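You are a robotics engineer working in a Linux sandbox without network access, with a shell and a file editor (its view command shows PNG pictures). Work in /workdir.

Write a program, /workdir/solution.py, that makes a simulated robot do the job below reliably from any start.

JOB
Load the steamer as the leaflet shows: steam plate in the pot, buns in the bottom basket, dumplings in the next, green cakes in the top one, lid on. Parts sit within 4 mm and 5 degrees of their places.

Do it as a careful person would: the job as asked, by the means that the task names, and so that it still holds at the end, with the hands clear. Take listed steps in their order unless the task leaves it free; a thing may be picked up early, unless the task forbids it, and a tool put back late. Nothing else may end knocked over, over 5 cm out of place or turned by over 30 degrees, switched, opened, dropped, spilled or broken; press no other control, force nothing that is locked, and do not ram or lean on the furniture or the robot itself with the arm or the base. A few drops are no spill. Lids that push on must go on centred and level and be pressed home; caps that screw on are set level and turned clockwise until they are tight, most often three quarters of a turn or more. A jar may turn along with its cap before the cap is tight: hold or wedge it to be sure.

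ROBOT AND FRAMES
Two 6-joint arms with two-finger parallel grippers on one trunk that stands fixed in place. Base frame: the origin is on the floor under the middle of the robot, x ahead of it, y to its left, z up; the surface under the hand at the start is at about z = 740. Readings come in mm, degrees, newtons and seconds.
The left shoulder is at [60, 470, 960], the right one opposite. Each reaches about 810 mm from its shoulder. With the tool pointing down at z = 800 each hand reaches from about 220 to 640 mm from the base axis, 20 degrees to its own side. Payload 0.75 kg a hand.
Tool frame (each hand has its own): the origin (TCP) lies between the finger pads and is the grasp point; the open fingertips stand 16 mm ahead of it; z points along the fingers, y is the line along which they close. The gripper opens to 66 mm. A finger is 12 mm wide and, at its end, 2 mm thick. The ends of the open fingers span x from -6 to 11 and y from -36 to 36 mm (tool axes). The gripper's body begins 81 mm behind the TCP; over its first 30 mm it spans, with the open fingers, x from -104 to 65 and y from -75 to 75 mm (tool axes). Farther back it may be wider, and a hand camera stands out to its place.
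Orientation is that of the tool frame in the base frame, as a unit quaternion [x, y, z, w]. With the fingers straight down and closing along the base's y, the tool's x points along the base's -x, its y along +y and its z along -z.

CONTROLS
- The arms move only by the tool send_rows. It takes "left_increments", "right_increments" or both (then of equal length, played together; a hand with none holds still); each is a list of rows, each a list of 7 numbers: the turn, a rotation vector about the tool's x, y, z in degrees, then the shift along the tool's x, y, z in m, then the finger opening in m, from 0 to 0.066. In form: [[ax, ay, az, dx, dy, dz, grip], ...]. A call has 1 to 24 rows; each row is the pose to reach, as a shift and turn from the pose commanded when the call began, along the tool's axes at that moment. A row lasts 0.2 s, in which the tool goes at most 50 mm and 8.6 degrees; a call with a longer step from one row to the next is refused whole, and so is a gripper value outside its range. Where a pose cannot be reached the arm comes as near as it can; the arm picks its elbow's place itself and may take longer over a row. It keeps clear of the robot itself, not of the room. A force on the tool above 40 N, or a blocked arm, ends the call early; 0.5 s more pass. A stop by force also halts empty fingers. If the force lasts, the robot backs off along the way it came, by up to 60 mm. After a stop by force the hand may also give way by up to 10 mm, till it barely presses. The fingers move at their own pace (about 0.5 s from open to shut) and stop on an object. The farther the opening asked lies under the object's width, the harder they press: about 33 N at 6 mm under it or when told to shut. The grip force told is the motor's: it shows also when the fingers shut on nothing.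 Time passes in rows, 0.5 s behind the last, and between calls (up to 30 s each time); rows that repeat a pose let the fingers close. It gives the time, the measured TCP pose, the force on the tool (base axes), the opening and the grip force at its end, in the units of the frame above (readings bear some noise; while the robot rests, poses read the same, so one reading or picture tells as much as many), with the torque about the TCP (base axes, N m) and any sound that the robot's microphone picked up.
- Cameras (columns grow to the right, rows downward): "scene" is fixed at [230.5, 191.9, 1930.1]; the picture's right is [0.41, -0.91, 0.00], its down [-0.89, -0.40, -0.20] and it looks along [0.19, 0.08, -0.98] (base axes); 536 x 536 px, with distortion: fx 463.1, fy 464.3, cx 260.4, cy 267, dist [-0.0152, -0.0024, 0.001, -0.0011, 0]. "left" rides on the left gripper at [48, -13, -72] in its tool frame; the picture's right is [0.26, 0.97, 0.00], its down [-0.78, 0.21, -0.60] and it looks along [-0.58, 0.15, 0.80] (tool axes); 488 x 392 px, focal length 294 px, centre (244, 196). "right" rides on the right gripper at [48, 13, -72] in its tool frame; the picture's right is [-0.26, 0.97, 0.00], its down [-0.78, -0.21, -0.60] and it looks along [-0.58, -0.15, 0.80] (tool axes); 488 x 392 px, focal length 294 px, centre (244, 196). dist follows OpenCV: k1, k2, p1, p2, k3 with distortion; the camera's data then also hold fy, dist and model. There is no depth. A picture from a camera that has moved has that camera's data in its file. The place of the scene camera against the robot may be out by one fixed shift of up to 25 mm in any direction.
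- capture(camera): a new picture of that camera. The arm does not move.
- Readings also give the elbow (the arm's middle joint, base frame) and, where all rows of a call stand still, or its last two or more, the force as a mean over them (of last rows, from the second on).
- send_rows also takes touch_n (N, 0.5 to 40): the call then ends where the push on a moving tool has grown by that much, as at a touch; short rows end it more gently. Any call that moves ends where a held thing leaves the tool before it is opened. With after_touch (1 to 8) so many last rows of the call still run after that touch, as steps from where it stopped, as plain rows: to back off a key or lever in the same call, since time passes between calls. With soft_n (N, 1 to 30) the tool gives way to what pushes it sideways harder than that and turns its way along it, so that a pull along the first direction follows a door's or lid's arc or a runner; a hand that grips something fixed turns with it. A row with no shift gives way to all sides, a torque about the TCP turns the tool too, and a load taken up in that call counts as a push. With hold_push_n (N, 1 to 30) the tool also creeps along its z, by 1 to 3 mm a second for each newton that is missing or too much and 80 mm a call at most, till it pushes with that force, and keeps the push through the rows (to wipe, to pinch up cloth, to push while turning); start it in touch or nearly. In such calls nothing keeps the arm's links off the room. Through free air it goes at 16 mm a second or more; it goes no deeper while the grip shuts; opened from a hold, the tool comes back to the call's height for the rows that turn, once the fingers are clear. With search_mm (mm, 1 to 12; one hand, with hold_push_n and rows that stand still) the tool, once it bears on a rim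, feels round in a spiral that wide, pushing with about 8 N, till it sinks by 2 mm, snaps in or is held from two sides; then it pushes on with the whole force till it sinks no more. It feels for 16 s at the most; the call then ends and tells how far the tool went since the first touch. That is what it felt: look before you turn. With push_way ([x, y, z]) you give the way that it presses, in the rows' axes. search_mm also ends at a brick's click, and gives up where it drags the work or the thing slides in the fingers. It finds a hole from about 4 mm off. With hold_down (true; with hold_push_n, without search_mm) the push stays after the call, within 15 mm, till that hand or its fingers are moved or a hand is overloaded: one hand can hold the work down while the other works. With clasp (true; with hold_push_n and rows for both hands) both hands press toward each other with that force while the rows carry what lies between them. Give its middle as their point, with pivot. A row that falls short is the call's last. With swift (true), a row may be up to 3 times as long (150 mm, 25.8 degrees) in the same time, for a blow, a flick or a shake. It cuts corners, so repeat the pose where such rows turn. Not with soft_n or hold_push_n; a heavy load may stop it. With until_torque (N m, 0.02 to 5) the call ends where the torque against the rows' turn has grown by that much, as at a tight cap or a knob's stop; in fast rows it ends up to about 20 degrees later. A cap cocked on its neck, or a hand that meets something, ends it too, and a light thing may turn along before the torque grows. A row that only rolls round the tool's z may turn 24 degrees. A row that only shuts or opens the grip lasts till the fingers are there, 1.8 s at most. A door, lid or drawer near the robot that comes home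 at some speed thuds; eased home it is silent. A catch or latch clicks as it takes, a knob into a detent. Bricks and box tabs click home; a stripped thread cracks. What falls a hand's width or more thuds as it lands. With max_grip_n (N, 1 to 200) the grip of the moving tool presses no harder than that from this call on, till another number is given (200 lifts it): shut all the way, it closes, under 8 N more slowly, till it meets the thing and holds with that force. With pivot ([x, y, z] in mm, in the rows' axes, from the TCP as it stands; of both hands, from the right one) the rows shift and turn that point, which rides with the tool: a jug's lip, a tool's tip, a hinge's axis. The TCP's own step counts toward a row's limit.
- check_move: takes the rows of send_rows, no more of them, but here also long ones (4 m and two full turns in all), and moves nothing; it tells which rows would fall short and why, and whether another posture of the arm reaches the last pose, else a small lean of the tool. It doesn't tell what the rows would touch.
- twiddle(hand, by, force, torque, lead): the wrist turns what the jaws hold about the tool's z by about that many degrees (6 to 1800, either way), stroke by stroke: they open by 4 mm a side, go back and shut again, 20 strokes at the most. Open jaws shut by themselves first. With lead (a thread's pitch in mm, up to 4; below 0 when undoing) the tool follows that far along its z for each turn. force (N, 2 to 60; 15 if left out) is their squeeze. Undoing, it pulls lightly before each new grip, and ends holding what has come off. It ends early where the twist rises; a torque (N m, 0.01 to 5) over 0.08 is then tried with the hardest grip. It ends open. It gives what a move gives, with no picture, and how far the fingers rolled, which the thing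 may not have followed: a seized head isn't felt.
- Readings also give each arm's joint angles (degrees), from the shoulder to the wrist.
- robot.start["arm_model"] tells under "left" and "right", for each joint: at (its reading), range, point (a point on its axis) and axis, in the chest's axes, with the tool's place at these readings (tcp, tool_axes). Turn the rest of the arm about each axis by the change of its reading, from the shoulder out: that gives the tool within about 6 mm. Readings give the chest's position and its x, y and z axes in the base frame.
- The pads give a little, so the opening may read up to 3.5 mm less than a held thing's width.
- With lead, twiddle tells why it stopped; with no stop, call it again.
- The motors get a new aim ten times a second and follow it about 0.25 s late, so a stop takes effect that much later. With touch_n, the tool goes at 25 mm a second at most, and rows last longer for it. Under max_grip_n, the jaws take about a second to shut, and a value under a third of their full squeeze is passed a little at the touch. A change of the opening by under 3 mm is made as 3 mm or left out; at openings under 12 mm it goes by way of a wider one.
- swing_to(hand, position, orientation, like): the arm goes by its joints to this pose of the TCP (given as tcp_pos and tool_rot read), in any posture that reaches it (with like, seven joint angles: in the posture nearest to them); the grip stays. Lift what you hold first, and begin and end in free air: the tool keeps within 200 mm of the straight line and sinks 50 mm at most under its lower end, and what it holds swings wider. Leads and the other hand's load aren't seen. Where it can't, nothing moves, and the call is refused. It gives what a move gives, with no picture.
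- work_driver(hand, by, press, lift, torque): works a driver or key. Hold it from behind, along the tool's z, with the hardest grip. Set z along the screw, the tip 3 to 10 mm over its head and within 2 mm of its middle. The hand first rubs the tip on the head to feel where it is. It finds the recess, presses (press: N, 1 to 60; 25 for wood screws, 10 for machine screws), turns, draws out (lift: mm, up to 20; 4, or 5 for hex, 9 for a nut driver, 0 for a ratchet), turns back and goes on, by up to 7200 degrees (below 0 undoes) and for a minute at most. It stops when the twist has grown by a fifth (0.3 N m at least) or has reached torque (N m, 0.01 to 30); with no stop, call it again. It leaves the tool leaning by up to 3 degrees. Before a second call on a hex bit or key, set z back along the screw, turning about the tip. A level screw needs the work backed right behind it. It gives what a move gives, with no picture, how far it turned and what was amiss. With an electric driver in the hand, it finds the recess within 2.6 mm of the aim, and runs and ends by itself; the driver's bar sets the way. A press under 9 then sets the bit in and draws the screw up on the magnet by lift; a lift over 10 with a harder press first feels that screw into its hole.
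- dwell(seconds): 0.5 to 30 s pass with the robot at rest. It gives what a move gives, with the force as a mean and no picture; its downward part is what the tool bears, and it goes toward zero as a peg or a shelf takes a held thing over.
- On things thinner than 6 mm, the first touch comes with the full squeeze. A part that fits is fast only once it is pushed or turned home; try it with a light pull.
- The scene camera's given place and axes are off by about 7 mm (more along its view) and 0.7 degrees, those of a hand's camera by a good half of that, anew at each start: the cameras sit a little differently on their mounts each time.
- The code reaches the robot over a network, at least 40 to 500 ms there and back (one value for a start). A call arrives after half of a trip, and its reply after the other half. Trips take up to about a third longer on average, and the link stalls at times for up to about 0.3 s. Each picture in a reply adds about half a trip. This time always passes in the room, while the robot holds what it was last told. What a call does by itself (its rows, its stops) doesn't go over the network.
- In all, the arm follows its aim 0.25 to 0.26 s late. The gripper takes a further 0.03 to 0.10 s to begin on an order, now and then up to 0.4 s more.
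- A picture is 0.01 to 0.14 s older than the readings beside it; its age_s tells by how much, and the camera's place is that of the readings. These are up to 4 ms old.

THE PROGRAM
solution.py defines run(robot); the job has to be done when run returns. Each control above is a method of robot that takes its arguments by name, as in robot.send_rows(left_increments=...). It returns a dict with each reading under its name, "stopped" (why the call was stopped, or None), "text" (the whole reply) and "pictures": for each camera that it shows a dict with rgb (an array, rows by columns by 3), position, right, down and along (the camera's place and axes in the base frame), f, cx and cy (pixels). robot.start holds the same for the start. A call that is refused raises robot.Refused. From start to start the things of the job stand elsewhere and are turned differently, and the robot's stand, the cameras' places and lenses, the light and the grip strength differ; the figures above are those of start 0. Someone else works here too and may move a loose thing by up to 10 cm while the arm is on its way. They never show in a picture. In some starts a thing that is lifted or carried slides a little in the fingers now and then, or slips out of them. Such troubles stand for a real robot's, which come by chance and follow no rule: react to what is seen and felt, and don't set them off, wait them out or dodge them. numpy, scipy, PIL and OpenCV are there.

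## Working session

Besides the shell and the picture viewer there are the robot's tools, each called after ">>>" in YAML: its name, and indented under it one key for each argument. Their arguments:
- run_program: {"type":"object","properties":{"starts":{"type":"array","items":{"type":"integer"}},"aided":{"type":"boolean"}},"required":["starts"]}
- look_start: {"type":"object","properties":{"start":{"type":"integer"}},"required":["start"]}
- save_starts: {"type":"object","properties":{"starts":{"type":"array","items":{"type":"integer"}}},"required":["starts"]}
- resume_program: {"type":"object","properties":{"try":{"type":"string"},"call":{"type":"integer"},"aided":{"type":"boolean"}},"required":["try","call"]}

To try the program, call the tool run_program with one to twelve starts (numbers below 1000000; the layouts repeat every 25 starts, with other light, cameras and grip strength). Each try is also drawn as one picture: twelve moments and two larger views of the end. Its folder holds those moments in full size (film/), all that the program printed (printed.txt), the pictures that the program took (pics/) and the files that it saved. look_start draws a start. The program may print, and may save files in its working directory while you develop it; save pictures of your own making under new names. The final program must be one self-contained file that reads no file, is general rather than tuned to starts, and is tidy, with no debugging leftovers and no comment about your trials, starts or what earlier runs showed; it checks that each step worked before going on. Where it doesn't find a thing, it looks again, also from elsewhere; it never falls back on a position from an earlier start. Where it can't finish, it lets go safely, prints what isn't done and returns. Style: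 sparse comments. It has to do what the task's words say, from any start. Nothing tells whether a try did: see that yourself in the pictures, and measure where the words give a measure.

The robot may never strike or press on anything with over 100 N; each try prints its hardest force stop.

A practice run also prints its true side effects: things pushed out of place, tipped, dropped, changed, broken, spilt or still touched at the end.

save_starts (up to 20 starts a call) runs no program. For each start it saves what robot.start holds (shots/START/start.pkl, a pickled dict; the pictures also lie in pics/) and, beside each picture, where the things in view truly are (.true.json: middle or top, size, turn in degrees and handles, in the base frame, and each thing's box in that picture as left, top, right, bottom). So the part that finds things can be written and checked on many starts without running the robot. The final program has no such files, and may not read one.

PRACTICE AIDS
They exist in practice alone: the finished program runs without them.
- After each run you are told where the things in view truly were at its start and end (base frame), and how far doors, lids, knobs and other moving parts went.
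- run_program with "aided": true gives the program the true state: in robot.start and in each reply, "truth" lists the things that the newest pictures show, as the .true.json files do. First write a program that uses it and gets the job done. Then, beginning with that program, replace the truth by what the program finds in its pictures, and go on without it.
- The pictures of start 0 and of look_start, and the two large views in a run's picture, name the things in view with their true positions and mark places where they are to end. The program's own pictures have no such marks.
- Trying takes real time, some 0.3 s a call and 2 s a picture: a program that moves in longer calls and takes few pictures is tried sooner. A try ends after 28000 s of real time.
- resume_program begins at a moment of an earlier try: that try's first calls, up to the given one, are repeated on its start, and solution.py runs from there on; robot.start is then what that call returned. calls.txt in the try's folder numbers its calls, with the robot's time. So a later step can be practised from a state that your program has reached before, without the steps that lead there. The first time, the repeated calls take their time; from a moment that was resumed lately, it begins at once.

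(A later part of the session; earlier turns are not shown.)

View /workdir/tmp/sc0.png

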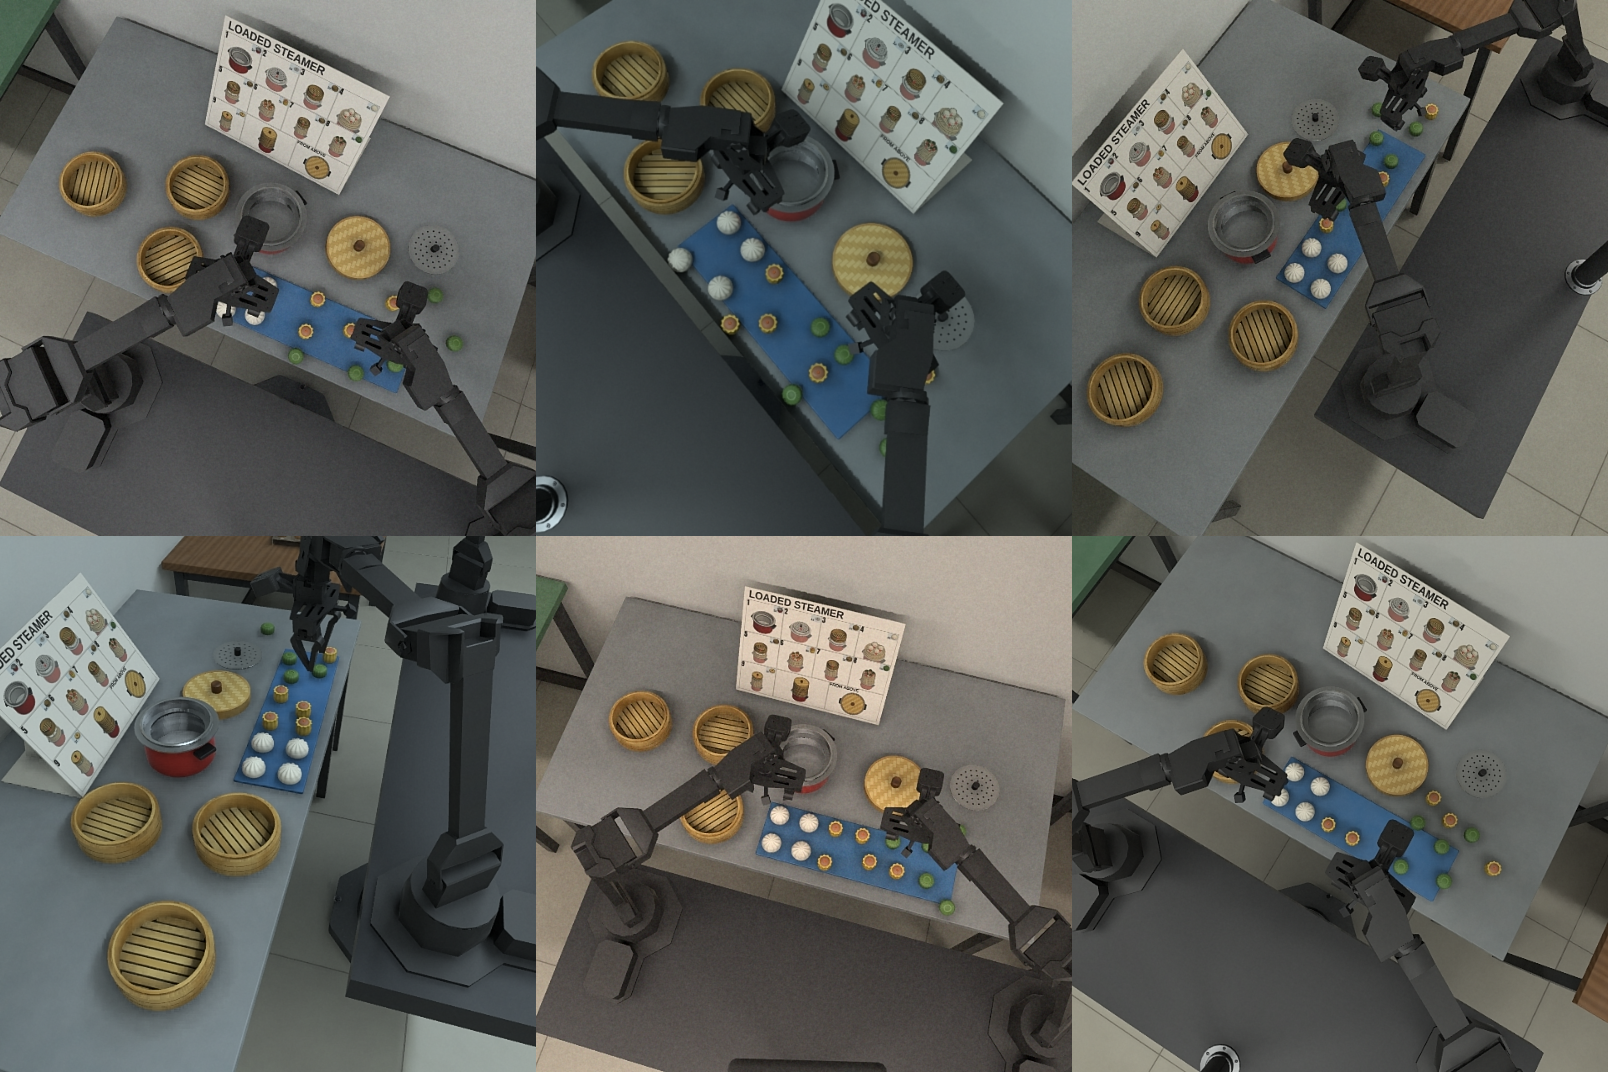

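View /workdir/tmp/leaf0.png

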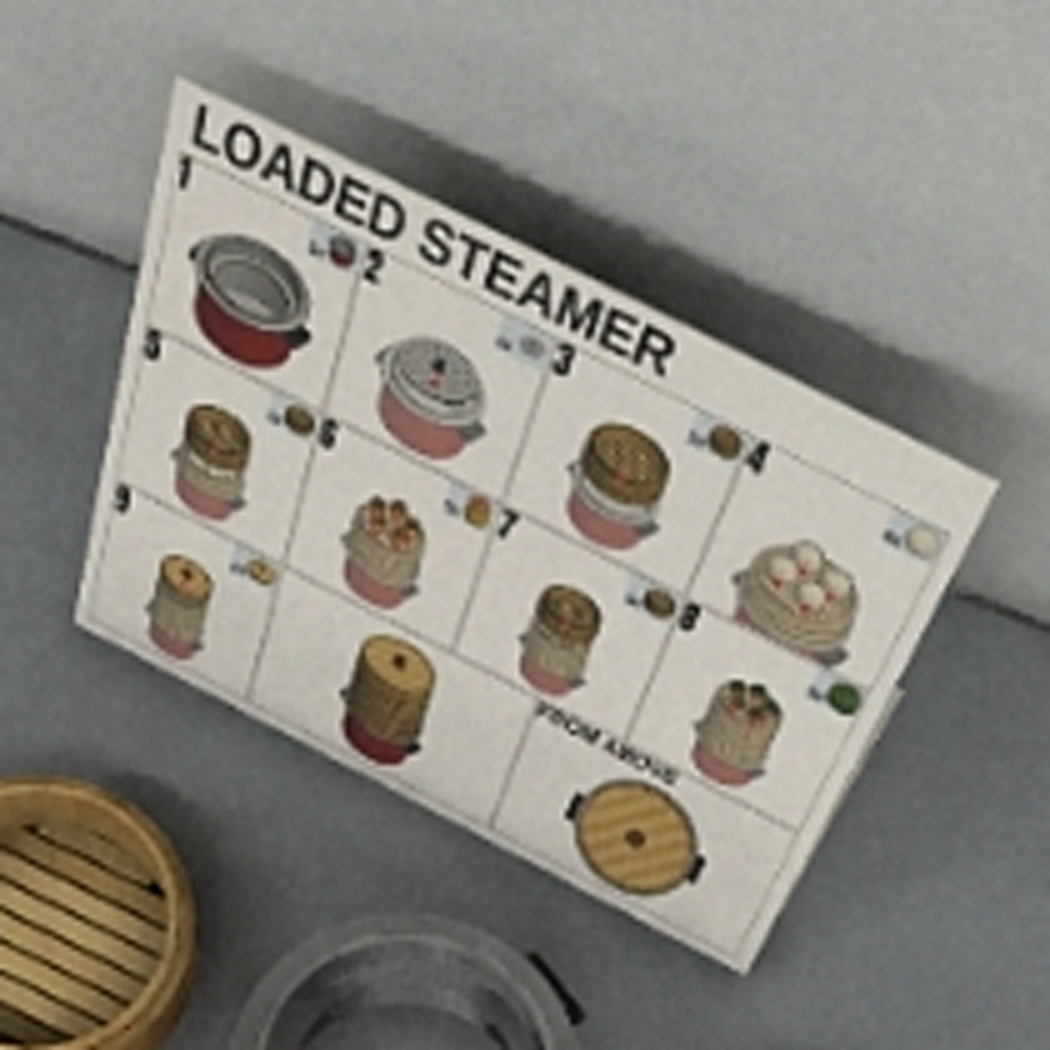

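View /workdir/tmp/sc6.png

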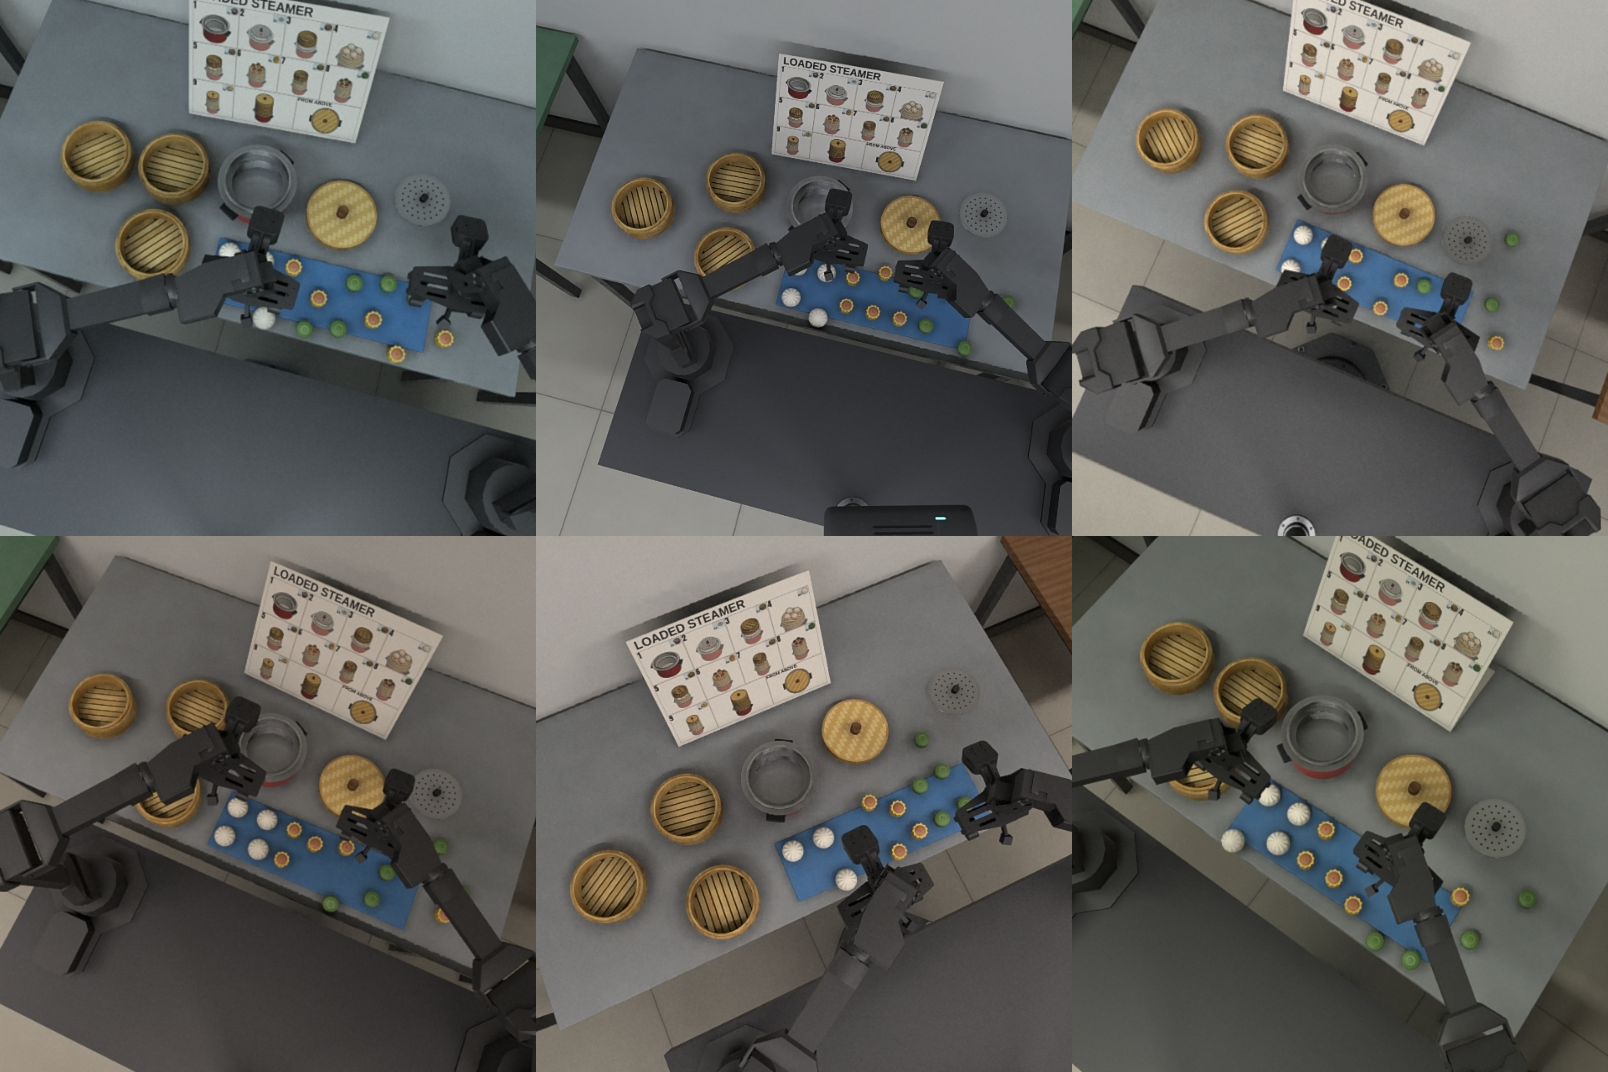

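View /workdir/tmp/sc12.png

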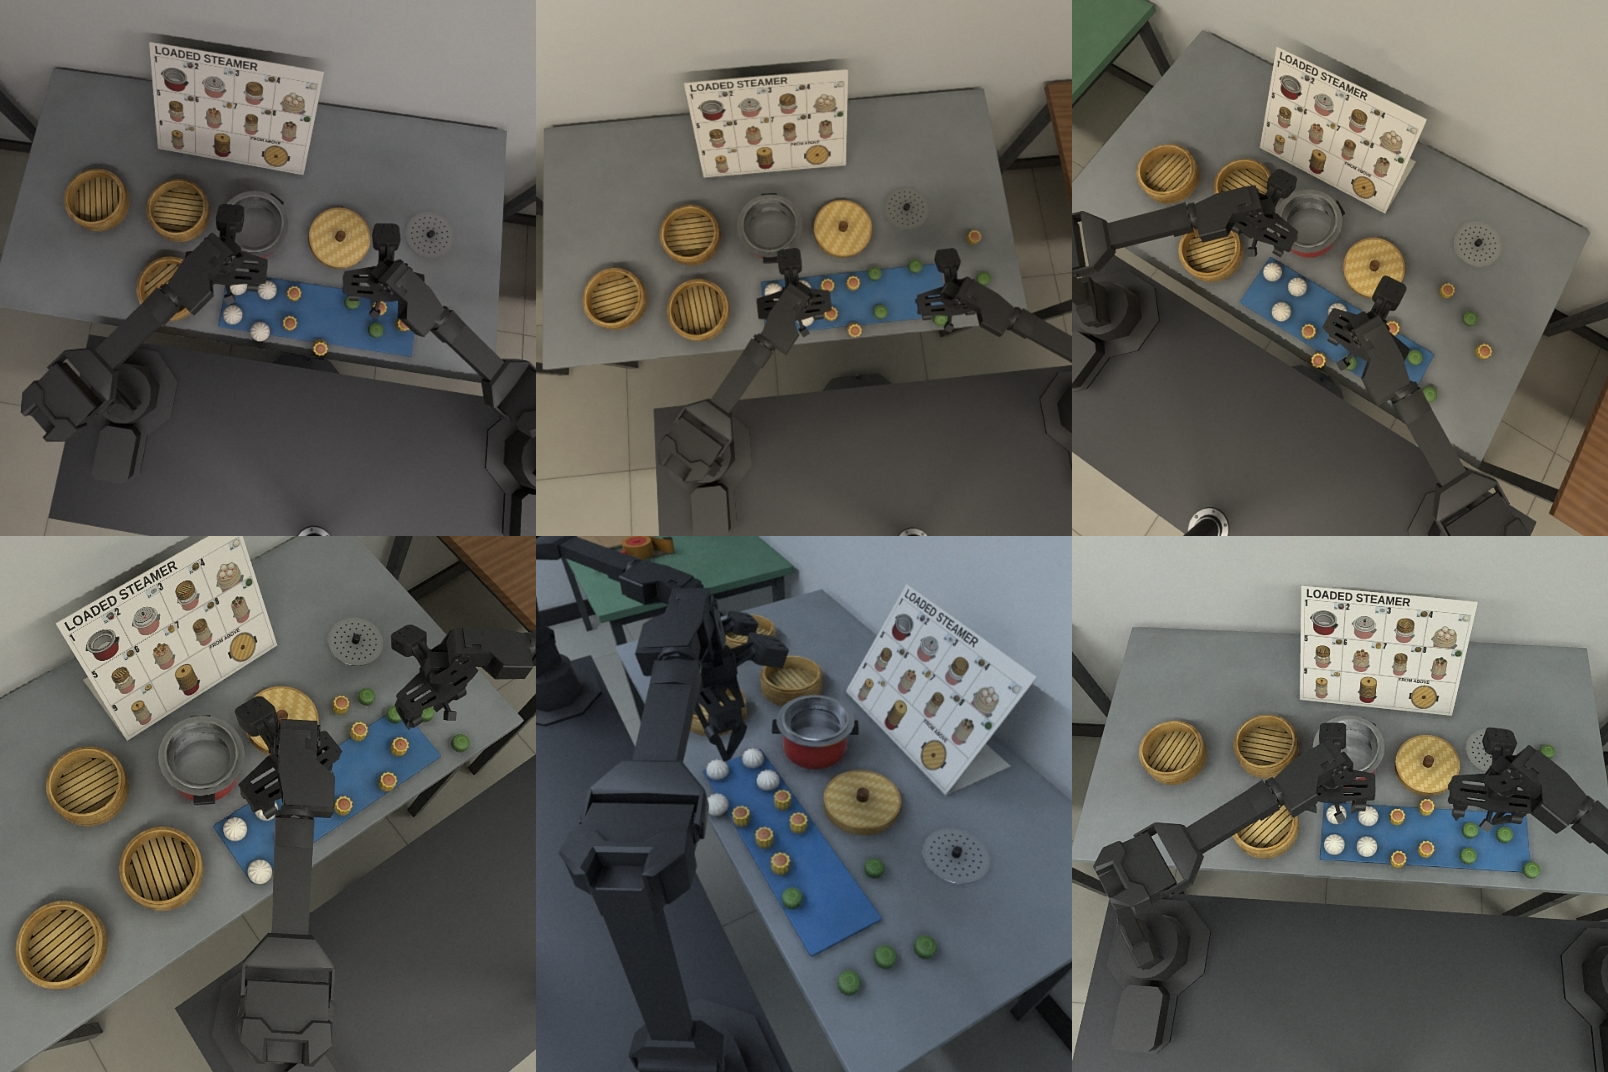

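View /workdir/tmp/sc18.png

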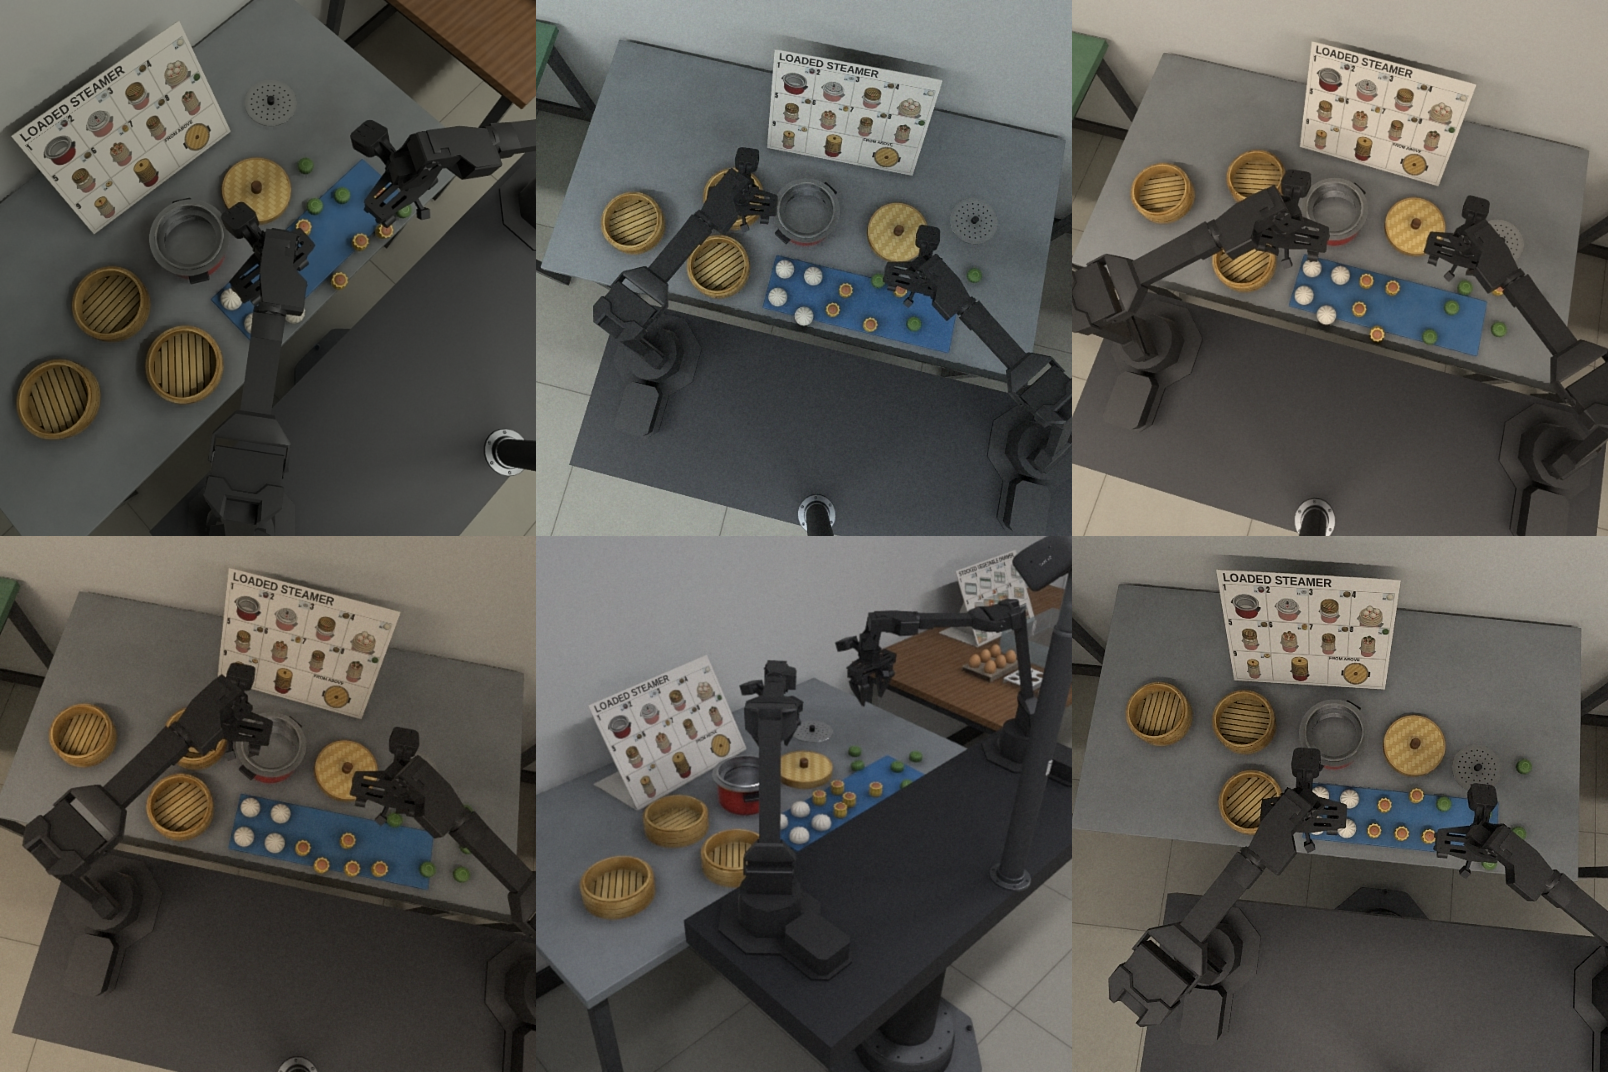

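```bash
cd /workdir; python3 -c "
import json,pickle,collections
for i in range(25):
    t=json.load(open(f'shots/{i}/pics/000_scene.true.json'))['things']
    s=pickle.load(open(f'shots/{i}/start.pkl','rb'))
    d=collections.defaultdict(list)
    for x in t: d[x['name'].split()[-1]].append(x)
    print(i,'cam',s['pictures']['scene']['position'],s['pictures']['scene']['f'],'L',s['left_tcp_pos'],'R',s['right_tcp_pos'],s['chest position'])
    for k,v in d.items():
        print('   ',k,set(tuple(int(a) for a in x['size']) for x in v),' '.join('%d,%d,%d'%tuple(x['centre'])+('/t%d'%x['tilt'] if x['tilt'] else '')+('/y%d'%x['yaw'] if k=='pot' else '') for x in v))
" > tmp/layouts.txt; head -c 16000 tmp/layouts.txt
```

```text
0 cam [ 230.5  191.9 1930.1] 463.1 L [316.6, 274.3, 1088.5] R [352.6, -27.0, 980.9] [0.1, -0.1, 960.1]
    pot {(200, 177, 97)} 565,300,788/y-30
    plate {(134, 134, 22)} 681,-119,751
    basket {(165, 165, 52)} 581,515,766 479,775,766 375,495,766
    bun {(50, 48, 33)} 319,315,764 412,321,764 334,242,764 412,242,764
    dumpling {(36, 36, 33)} 501,-67,756 432,113,764 346,110,764 378,-213,756 393,8,764
    cake {(39, 38, 21)} 283,108,755/t16 303,-42,758
1 cam [ 192.6 -181.2 1847. ] 546.5 L [385.2, 162.1, 982.6] R [380.9, -172.0, 983.1] [0.1, 0.1, 960.2]
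    pot {(200, 177, 97)} 515,200,788/y-30
    plate {(134, 134, 22)} 567,-215,751
    basket {(165, 165, 52)} 553,427,766 412,643,766 325,395,766
    bun {(50, 48, 33)} 233,223,761/t16 362,221,764 261,121,764 362,142,764
    dumpling {(36, 36, 33)} 456,-273,756 362,71,764 230,49,756 287,1,764 299,-136,764
    cake {(39, 38, 21)} 362,-71,758 237,-134,755/t19
2 cam [  78.6  701.9 2263.7] 628.0 L [341.4, 241.9, 1083.7] R [345.6, -73.5, 982.3] [-0.0, -0.1, 960.2]
    pot {(200, 177, 97)} 565,300,788/y-30
    plate {(134, 134, 22)} 599,-88,751
    basket {(165, 165, 52)} 619,540,766 591,777,766 384,501,766
    bun {(50, 48, 33)} 328,328,764 406,326,764 327,249,764 405,247,764
    dumpling {(36, 36, 33)} 344,-10,764 403,176,764 477,-37,756 333,-266,756
    cake {(39, 38, 21)} 352,-74,758 420,-114,758 462,-201,750
3 cam [ 229.   902.5 1560.4] 524.6 L [339.4, 102.8, 1018.4] R [323.3, -144.8, 1039.1] [-0.0, -0.1, 960.0]
    pot {(200, 177, 97)} 615,150,788/y-30
    plate {(134, 134, 22)} 608,-253,751
    basket {(165, 165, 52)} 656,379,766 467,607,766 425,345,766
    bun {(50, 48, 33)} 366,165,764 444,166,764 367,86,764 445,87,764
    dumpling {(36, 36, 33)} 369,15,764 447,16,764 382,-42,764 447,-87,764 363,-284,764
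    cake {(39, 38, 21)} 427,-392,750 464,-247,758
4 cam [ -93.    43.2 2271.4] 609.7 L [352.6, 224.7, 1080.2] R [337.3, -105.2, 1042.9] [-0.1, -0.1, 960.0]
    pot {(200, 177, 97)} 565,200,788/y-30
    plate {(134, 134, 22)} 635,-263,751
    basket {(165, 165, 52)} 595,433,766 575,667,766 375,395,766
    bun {(50, 48, 33)} 334,221,764 412,221,764 334,142,764 412,142,764
    dumpling {(36, 36, 33)} 318,76,764 412,71,764 349,-33,764 412,0,764 344,-105,764
    cake {(39, 38, 21)} 421,-80,758 342,-183,758
5 cam [ 255.9  -40.7 1927.8] 449.8 L [358.7, 214.9, 1037.0] R [279.2, -78.0, 1070.0] [0.0, -0.1, 960.1]
    pot {(200, 177, 97)} 615,200,788/y-30
    plate {(134, 134, 22)} 712,-213,751
    basket {(165, 165, 52)} 637,411,766 563,672,766 425,395,766
    bun {(50, 48, 33)} 384,221,764 462,221,764 384,142,764 462,142,764
    dumpling {(36, 36, 33)} 384,71,764 552,-195,756 384,0,764 583,-131,756 497,-346,756
    cake {(39, 38, 21)} 549,-263,750 384,-142,758
6 cam [ 114.1   32.3 1909.3] 507.8 L [274.8, 92.8, 1055.6] R [352.2, -226.1, 1028.6] [-0.1, 0.0, 960.0]
    pot {(200, 177, 97)} 565,150,788/y-30
    plate {(134, 134, 22)} 660,-238,751
    basket {(165, 165, 52)} 570,355,766 553,541,766 375,345,766
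    bun {(50, 48, 33)} 328,171,764 406,172,764 281,58,761/t17 407,93,764
    dumpling {(36, 36, 33)} 339,-177,764 409,22,764 354,-49,764 280,-244,756 341,-341,756
    cake {(39, 38, 21)} 411,-120,758 282,-35,755/t17
7 cam [ -69.1  140.7 2293.6] 589.0 L [296.6, 194.4, 1094.2] R [288.8, -27.6, 1054.8] [0.2, -0.0, 959.8]
    pot {(200, 177, 97)} 515,250,788/y-30
    plate {(134, 134, 22)} 637,-194,751
    basket {(165, 165, 52)} 556,499,766 420,727,766 334,465,766
    bun {(50, 48, 33)} 274,268,764 362,271,764 237,186,762/t18 362,192,764
    dumpling {(36, 36, 33)} 284,121,764 362,121,764 284,50,764 396,40,764 284,-21,764
    cake {(39, 38, 21)} 370,-50,758 284,-92,758
8 cam [ 300.8  129.5 1981.1] 457.4 L [318.4, 155.5, 1041.7] R [344.2, -80.3, 1009.9] [-0.0, 0.1, 960.1]
    pot {(200, 177, 97)} 615,250,788/y-30
    plate {(134, 134, 22)} 620,-140,751
    basket {(165, 165, 52)} 636,478,766 559,706,766 425,445,766
    bun {(50, 48, 33)} 366,266,764 462,271,764 361,187,764 462,192,764
    dumpling {(36, 36, 33)} 384,121,764 462,121,764 361,11,764 449,-12,764 394,-301,756
    cake {(39, 38, 21)} 458,-75,758 340,-150,756/t23
9 cam [ 124.3   86.5 1922.5] 478.1 L [322.8, 266.6, 1087.3] R [352.8, -30.2, 981.7] [-0.1, -0.0, 959.9]
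    pot {(200, 177, 97)} 515,250,788/y-30
    plate {(134, 134, 22)} 597,-173,751
    basket {(165, 165, 52)} 556,471,766 472,708,766 325,445,766
    bun {(50, 48, 33)} 284,271,764 362,271,764 286,183,764 362,192,764
    dumpling {(36, 36, 33)} 284,121,764 362,121,764 372,-11,764 316,-277,756 350,62,764
    cake {(39, 38, 21)} 381,-303,750 237,-25,755/t19
10 cam [ 275.   264.4 1998.7] 523.8 L [270.3, 105.7, 1072.3] R [326.3, -137.7, 1030.2] [0.1, -0.1, 959.9]
    pot {(200, 177, 97)} 615,150,788/y-30
    plate {(134, 134, 22)} 664,-364,751
    basket {(165, 165, 52)} 652,376,766 557,608,766 416,382,766
    bun {(50, 48, 33)} 392,29,764 457,188,764 344,103,764 456,109,764
    dumpling {(36, 36, 33)} 444,-81,764 351,-36,764 485,-25,764 367,-359,756 374,-102,764
    cake {(39, 38, 21)} 484,-224,758 578,-221,750
11 cam [  76.8 -120.7 2204.4] 700.4 L [325.2, 263.9, 1060.0] R [349.3, -58.3, 1006.7] [0.0, -0.0, 960.0]
    pot {(200, 177, 97)} 565,250,788/y-30
    plate {(134, 134, 22)} 633,-165,751
    basket {(165, 165, 52)} 570,455,766 544,650,766 375,445,766
    bun {(50, 48, 33)} 274,278,761/t16 402,277,764 327,195,764 405,198,764
    dumpling {(36, 36, 33)} 330,124,764 408,127,764 333,53,764 454,-182,764 310,-12,764
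    cake {(39, 38, 21)} 413,-15,758 278,-90,750
12 cam [ 178.5  166.2 1982.8] 468.3 L [325.4, 263.2, 1061.4] R [351.9, -35.7, 1018.4] [0.1, 0.1, 959.9]
    pot {(200, 177, 97)} 515,250,788/y-30
    plate {(134, 134, 22)} 582,-225,751
    basket {(165, 165, 52)} 541,463,766 537,690,766 325,445,766
    bun {(50, 48, 33)} 284,271,764 362,271,764 252,194,764 362,192,764
    dumpling {(36, 36, 33)} 284,121,764 362,121,764 236,35,761/t22 327,-170,764 358,-103,764
    cake {(39, 38, 21)} 362,-291,750 408,-178,756/t21
13 cam [ 179.5  247.4 2275.4] 550.0 L [348.1, 232.5, 1065.6] R [335.3, -114.0, 983.7] [-0.0, -0.0, 959.9]
    pot {(200, 177, 97)} 627,270,788/y177
    plate {(134, 134, 22)} 668,-128,751
    basket {(165, 165, 52)} 641,496,766 480,713,766 426,486,766
    bun {(50, 48, 33)} 378,277,764 456,278,764 378,198,764 456,199,764
    dumpling {(36, 36, 33)} 379,127,764 457,128,764 330,68,761/t22 457,57,764 557,-303,756
    cake {(39, 38, 21)} 480,-8,758 372,-10,758
14 cam [ 158.4 -102.  1949.9] 461.6 L [365.6, 202.6, 1022.7] R [275.8, -89.6, 1064.2] [-0.1, -0.2, 959.9]
    pot {(200, 177, 97)} 515,200,788/y-30
    plate {(134, 134, 22)} 729,-216,751
    basket {(165, 165, 52)} 524,422,766 450,636,766 325,395,766
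    bun {(50, 48, 33)} 358,15,764 362,221,764 284,142,764 362,142,764
    dumpling {(36, 36, 33)} 230,-8,760/t14 394,-127,764 467,-357,756 560,-203,756 276,52,764
    cake {(39, 38, 21)} 527,-290,750 284,-142,758
15 cam [ 103.2  475.1 1946.3] 581.6 L [324.1, 264.7, 1091.1] R [348.9, -57.8, 981.6] [-0.2, 0.1, 959.9]
    pot {(200, 177, 97)} 565,300,788/y-30
    plate {(134, 134, 22)} 643,-177,751
    basket {(165, 165, 52)} 666,529,766 404,731,766 425,491,766
    bun {(50, 48, 33)} 308,329,764 412,321,764 334,242,764 412,242,764
    dumpling {(36, 36, 33)} 324,104,764 314,-8,764 364,-81,764 521,-39,756 443,-29,764
    cake {(39, 38, 21)} 507,-104,750 298,-208,750
16 cam [ 113.9 -659.6 1594.8] 508.0 L [332.5, 122.1, 983.2] R [261.7, -124.2, 1087.1] [-0.1, 0.1, 960.1]
    pot {(200, 177, 97)} 565,100,788/y-30
    plate {(134, 134, 22)} 659,-308,751
    basket {(165, 165, 52)} 628,335,766 617,591,766 401,332,766
    bun {(50, 48, 33)} 326,127,764 412,121,764 284,34,761/t16 412,42,764
    dumpling {(36, 36, 33)} 316,-27,764 412,-29,764 334,-100,764 412,-100,764 334,-171,764
    cake {(39, 38, 21)} 330,-426,750 494,-259,750
17 cam [  -3.1   80.  1912. ] 488.5 L [332.3, 122.4, 1025.2] R [321.4, -149.2, 1057.0] [-0.1, -0.3, 960.0]
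    pot {(200, 177, 97)} 565,100,788/y-29
    plate {(134, 134, 22)} 624,-277,751
    basket {(165, 165, 52)} 589,316,766 556,558,766 375,295,766
    bun {(50, 48, 33)} 334,121,764 412,121,764 334,42,764 412,42,764
    dumpling {(36, 36, 33)} 305,-34,764 412,-29,764 334,-100,764 442,-101,764
    cake {(39, 38, 21)} 391,-209,758 301,-351,758 326,-202,758
18 cam [ 180.1  317.  1980.5] 545.9 L [330.7, 126.7, 1030.3] R [269.7, -105.9, 1086.8] [0.0, 0.2, 960.0]
    pot {(200, 177, 97)} 565,150,788/y-30
    plate {(134, 134, 22)} 719,-253,751
    basket {(165, 165, 52)} 590,374,766 510,589,766 375,345,766
    bun {(50, 48, 33)} 334,171,764 412,171,764 290,91,762/t23 384,39,764
    dumpling {(36, 36, 33)} 271,-35,756 282,-198,760/t17 353,-254,764 417,-65,764 301,-135,764
    cake {(39, 38, 21)} 438,-125,758 286,-272,755/t18
19 cam [  55.8  121.4 2317. ] 583.4 L [406.6, 319.5, 1025.5] R [343.5, -84.3, 982.1] [0.2, 0.1, 960.0]
    pot {(200, 177, 97)} 515,200,788/y-30
    plate {(134, 134, 22)} 624,-256,751
    basket {(165, 165, 52)} 520,405,766 387,654,766 325,395,766
    bun {(50, 48, 33)} 284,221,764 362,221,764 251,141,764 362,142,764
    dumpling {(36, 36, 33)} 284,71,764 343,49,764 269,-34,764 411,-217,761/t22 379,-92,764
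    cake {(39, 38, 21)} 391,-31,758 470,-282,750
20 cam [  35.4   33.4 1961.3] 460.1 L [305.0, 180.0, 1089.9] R [388.9, -153.7, 983.0] [-0.3, 0.1, 960.1]
    pot {(200, 177, 97)} 515,150,788/y-30
    plate {(134, 134, 22)} 574,-311,751
    basket {(165, 165, 52)} 570,392,766 463,636,766 334,351,766
    bun {(50, 48, 33)} 284,171,764 362,171,764 249,100,764 362,92,764
    dumpling {(36, 36, 33)} 284,21,764 362,21,764 438,-325,756 362,-50,764 236,-40,761/t23
    cake {(39, 38, 21)} 417,-239,753/t11 436,-430,750
21 cam [  28.2  135.1 1907.3] 459.8 L [394.1, 261.3, 1053.0] R [349.3, -57.3, 1026.2] [-0.0, -0.1, 960.1]
    pot {(200, 177, 97)} 515,200,788/y-30
    plate {(134, 134, 22)} 550,-188,751
    basket {(165, 165, 52)} 520,405,766 465,700,766 325,395,766
    bun {(50, 48, 33)} 284,221,764 362,221,764 284,142,764 362,142,764
    dumpling {(36, 36, 33)} 284,71,764 251,18,764 325,-36,764 271,-124,764 258,-57,764
    cake {(39, 38, 21)} 296,-244,758 467,-328,750
22 cam [-738.2 1180.7 1907. ] 724.0 L [381.9, 170.1, 983.1] R [330.7, -126.5, 1030.7] [-0.1, -0.1, 959.8]
    pot {(200, 177, 97)} 515,150,788/y-30
    plate {(134, 134, 22)} 656,-244,751
    basket {(165, 165, 52)} 542,363,766 429,609,766 325,345,766
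    bun {(50, 48, 33)} 284,171,764 362,171,764 284,92,764 362,92,764
    dumpling {(36, 36, 33)} 284,21,764 362,21,764 300,-31,764 362,-50,764 284,-121,764
    cake {(39, 38, 21)} 409,-185,755/t19 329,-355,750
23 cam [ 265.5  204.3 1945.5] 450.8 L [361.0, 277.0, 1056.3] R [349.9, -52.6, 981.8] [0.1, 0.2, 959.8]
    pot {(200, 177, 97)} 615,249,788/y-26
    plate {(134, 134, 22)} 584,-143,751
    basket {(165, 165, 52)} 641,494,766 640,727,766 425,445,766
    bun {(50, 48, 33)} 384,271,764 462,271,764 384,192,764 462,192,764
    dumpling {(36, 36, 33)} 384,121,764 453,100,764 384,50,764 487,19,764 384,-21,764
    cake {(39, 38, 21)} 416,-258,750 474,-56,758
24 cam [ 198.   139.3 1983.9] 438.9 L [349.3, 231.1, 1064.9] R [336.4, -110.7, 1049.8] [0.0, 0.1, 960.1]
    pot {(200, 177, 97)} 565,200,788/y-30
    plate {(134, 134, 22)} 652,-216,751
    basket {(165, 165, 52)} 570,405,766 557,685,766 375,395,766
    bun {(50, 48, 33)} 334,221,764 412,221,764 288,133,762/t20 412,142,764
    dumpling {(36, 36, 33)} 286,57,761/t23 466,24,762/t52 359,4,764 405,-50,764 334,-71,764
    cake {(39, 38, 21)} 505,-227,750 361,-348,750
```

```bash
cd /workdir; cat > solution.py <<'EOF'
import numpy as np, pickle, time
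from scipy.spatial.transform import Rotation as Rot

def tool(yaw, tilt, taz=None):
    R = Rot.from_euler('z', yaw, degrees=True).as_matrix() @ np.diag([-1., 1, -1])
    taz = yaw if taz is None else taz
    ax = np.array([np.sin(np.radians(taz)), -np.cos(np.radians(taz)), 0])
    return Rot.from_rotvec(ax * np.radians(tilt)).as_matrix() @ R

def run(robot):
    log = []
    def show(r):
        print(r['text']); print(list(r.get('pictures', {})), [k for k in r]); print('--')
        log.append(r)
    def swing(h, p, R):
        try:
            r = robot.swing_to(hand=h, position=list(map(float, p)), orientation=Rot.from_matrix(R).as_quat().tolist())
            print('swing', h, p, r['time'], r[h + '_tcp_pos'], r[h + '_joint angles'], r[h+'_force'])
        except robot.Refused as e:
            print('refused', p, e); return
        r = robot.capture(camera=h); log.append(r)
    show(robot.send_rows(left_increments=[[0, 0, 0, 0, 0, -0.01, 0.066]]))
    show(robot.capture(camera='left'))
    r = robot.check_move(left_increments=[[0, 0, 0, -0.5, 0, 0, 0.066]]); print(r)
    swing('right', [300, -400, 1050], tool(0, 0))
    swing('left', [600, 330, 1000], tool(0, 20))
    swing('left', [680, 400, 960], tool(0, 25))
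    swing('left', [700, 300, 960], tool(0, 25))
    swing('left', [690, 200, 960], tool(0, 35))
    swing('left', [690, 200, 900], tool(0, 35))
    swing('left', [700, 350, 900], tool(0, 25))
    swing('left', [520, 300, 950], tool(0, 0))
    swing('left', [560, 300, 900], tool(0, -10))
    swing('left', [420, 300, 880], tool(0, 20))
    swing('left', [400, 495, 950], tool(0, 0))
    swing('left', [375, 495, 850], tool(0, -10))
    swing('left', [470, 515, 830], tool(0, 25))
    swing('left', [400, 280, 900], tool(0, 0))
    swing('left', [370, 280, 830], tool(0, 0))
    swing('left', [300, 500, 1050], tool(0, 0))
    swing('right', [600, -119, 860], tool(0, 10))
    swing('right', [600, -119, 790], tool(0, 30))
    swing('right', [480, 50, 900], tool(20, 20))
    swing('right', [450, 20, 830], tool(30, 30))
    swing('right', [330, -40, 830], tool(0, 0))
    swing('right', [300, -400, 1050], tool(0, 0))
    log.append(robot.capture(camera='scene'))
    pickle.dump(log, open('log.pkl', 'wb'))
EOF
```

```text
(no output)
```

>>> run_program:
  starts: [0]
  aided: true

```text
start 0: the program ran to its end; ended at 46 s after 45 calls; force stops 0; side effects: none; picture: runs/003_start0/film.png
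truly, at the start (base frame, mm): steamer pot middle [565.0, 300.0, 788.0], turned -30.0 degrees; steam plate middle [681.0, -119.0, 751.0], turned 92.0 degrees; bamboo steamer basket middle [581.0, 515.0, 766.0], turned -94.0 degrees; frozen white bun middle [319.0, 315.0, 764.0], turned -166.0 degrees; frozen white bun middle [412.0, 321.0, 764.0], turned -53.0 degrees; frozen white bun middle [334.0, 242.0, 764.0], turned -16.0 degrees; frozen white bun middle [412.0, 242.0, 764.0], turned 21.0 degrees; bamboo steamer basket middle [479.0, 775.0, 766.0], turned -164.0 degrees; frozen yellow dumpling middle [501.0, -67.0, 756.0], turned -134.0 degrees; frozen yellow dumpling middle [432.0, 113.0, 764.0], turned -155.0 degrees; frozen yellow dumpling middle [346.0, 110.0, 764.0], turned 79.0 degrees; frozen yellow dumpling middle [378.0, -213.0, 756.0], turned -37.0 degrees; frozen yellow dumpling middle [393.0, 8.0, 764.0], turned -125.0 degrees; bamboo steamer basket middle [375.0, 495.0, 766.0], turned -40.0 degrees; frozen green rice cake middle [283.0, 108.0, 755.0], turned -98.0 degrees; frozen green rice cake middle [303.0, -42.0, 758.0], turned -26.0 degrees
truly, at the end (base frame, mm): steamer pot middle [565.0, 300.0, 788.0], turned -30.0 degrees; steam plate middle [681.0, -119.0, 751.0], turned 92.0 degrees; bamboo steamer basket middle [581.0, 515.0, 766.0], turned -94.0 degrees; frozen white bun middle [319.0, 315.0, 764.0], turned -166.0 degrees; frozen white bun middle [412.0, 321.0, 764.0], turned -53.0 degrees; frozen white bun middle [334.0, 242.0, 764.0], turned -16.0 degrees; frozen white bun middle [412.0, 242.0, 764.0], turned 21.0 degrees; bamboo steamer basket middle [479.0, 775.0, 766.0], turned -164.0 degrees; frozen yellow dumpling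 middle [484.0, -52.0, 756.0], turned -87.0 degrees; frozen yellow dumpling middle [432.0, 113.0, 764.0], turned -155.0 degrees; frozen yellow dumpling middle [346.0, 110.0, 764.0], turned 79.0 degrees; frozen yellow dumpling middle [378.0, -213.0, 756.0], turned -37.0 degrees; frozen yellow dumpling middle [374.0, -6.0, 764.0], turned -111.0 degrees; bamboo steamer basket middle [375.0, 495.0, 766.0], turned -40.0 degrees; frozen green rice cake middle [283.0, 108.0, 755.0], turned -98.0 degrees; frozen green rice cake middle [303.0, -42.0, 758.0], turned -26.0 degrees
, 'centre': [303.0, -42.0, 758.0], 'size': [39.0, 38.0, 21.0], 'yaw': -26.0, 'tilt': 0, 'foot_top_z': [748.0, 769.0]}], 'pictures': {}}
swing right [300, -400, 1050] 4.1 [301.4, -398.5, 1045.2] [16.6, -19.3, 0.0, 112.7, -0.1, 87.9, 16.7] [4.5, 2.0, 3.0]
swing left [600, 330, 1000] 6.3 [595.2, 329.3, 991.0] [16.7, 28.1, 0.0, 64.9, -5.8, 69.6, 17.9] [-8.9, 2.4, -1.2]
swing left [680, 400, 960] 8.2 [675.1, 399.9, 949.2] [7.6, 40.8, 0.0, 52.2, -3.7, 63.9, 8.3] [-9.3, 1.2, -2.5]
refused [700, 300, 960] it found no way there; nothing moved
swing left [690, 200, 960] 10.7 [689.1, 200.6, 951.1] [27.5, 59.5, 0.0, 19.7, -15.7, 70.6, 28.3] [-8.8, 4.2, -1.8]
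swing left [690, 200, 900] 12.6 [685.2, 203.7, 858.6] [27.5, 59.8, 0.0, 36.0, -18.0, 57.8, 33.3] [14.0, -6.5, -1.2]
swing left [700, 350, 900] 14.4 [696.1, 350.2, 865.9] [12.4, 53.4, 0.0, 44.4, -6.5, 60.7, 14.3] [13.9, -2.5, -1.4]
swing left [520, 300, 950] 16.6 [521.8, 301.3, 928.3] [20.1, 30.9, 0.0, 70.5, -0.2, 80.8, 19.9] [8.7, -2.5, -0.4]
swing left [560, 300, 900] 18.6 [556.8, 300.1, 892.7] [17.8, 48.2, 0.0, 47.0, 2.8, 95.5, 17.9] [-11.4, 2.7, -1.1]
swing left [420, 300, 880] 21.5 [418.1, 302.7, 867.1] [30.0, 9.7, 0.0, 119.3, -16.5, 37.1, 42.3] [5.4, -2.5, -1.1]
swing left [400, 495, 950] 23.8 [396.5, 493.9, 935.5] [-3.9, 2.2, 0.0, 111.9, -0.2, 68.0, -4.1] [-0.6, -0.2, -4.2]
swing left [375, 495, 850] 25.6 [375.9, 494.3, 851.0] [-4.0, 12.3, 0.0, 117.6, -0.8, 60.2, -3.9] [1.5, -0.2, 2.3]
swing left [470, 515, 830] 28.0 [469.4, 513.4, 829.0] [-7.6, 14.3, 0.0, 124.4, 10.7, 17.4, -17.4] [1.7, -1.1, 2.1]
swing left [400, 280, 900] 30.4 [395.9, 282.7, 888.7] [29.1, 13.8, 0.0, 106.0, 0.1, 61.8, 28.9] [-3.2, 1.2, -1.7]
swing left [370, 280, 830] 32.3 [370.7, 281.1, 829.7] [31.3, 16.5, 0.0, 115.6, 0.1, 48.3, 31.3] [1.1, 0.3, 2.7]
swing left [300, 500, 1050] 34.6 [300.7, 498.8, 1041.4] [-6.8, -20.8, 0.0, 114.8, 0.0, 87.8, -6.9] [-0.5, 0.2, -2.6]
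refused [600, -119, 860] it found no way there; nothing moved
swing right [600, -119, 790] 38.0 [595.3, -124.6, 779.6] [38.4, 57.4, 0.0, 55.5, -24.8, 47.4, 52.2] [-7.7, -6.4, 1.1]
refused [480, 50, 900] it found no way there; nothing moved
swing right [450, 20, 830] 40.2 [447.8, 12.9, 799.3] [55.3, 49.7, 0.0, 66.3, -19.3, 41.1, 37.3] [5.1, 9.2, -3.1]
swing right [330, -40, 830] 42.3 [329.4, -44.6, 806.9] [57.6, 41.8, 0.0, 75.6, 0.1, 64.8, 57.3] [4.2, 7.8, -2.9]
swing right [300, -400, 1050] 45.0 [303.5, -398.1, 1044.6] [16.3, -19.0, 0.0, 112.6, 0.3, 87.6, 16.2] [5.7, 2.1, 1.2]
```

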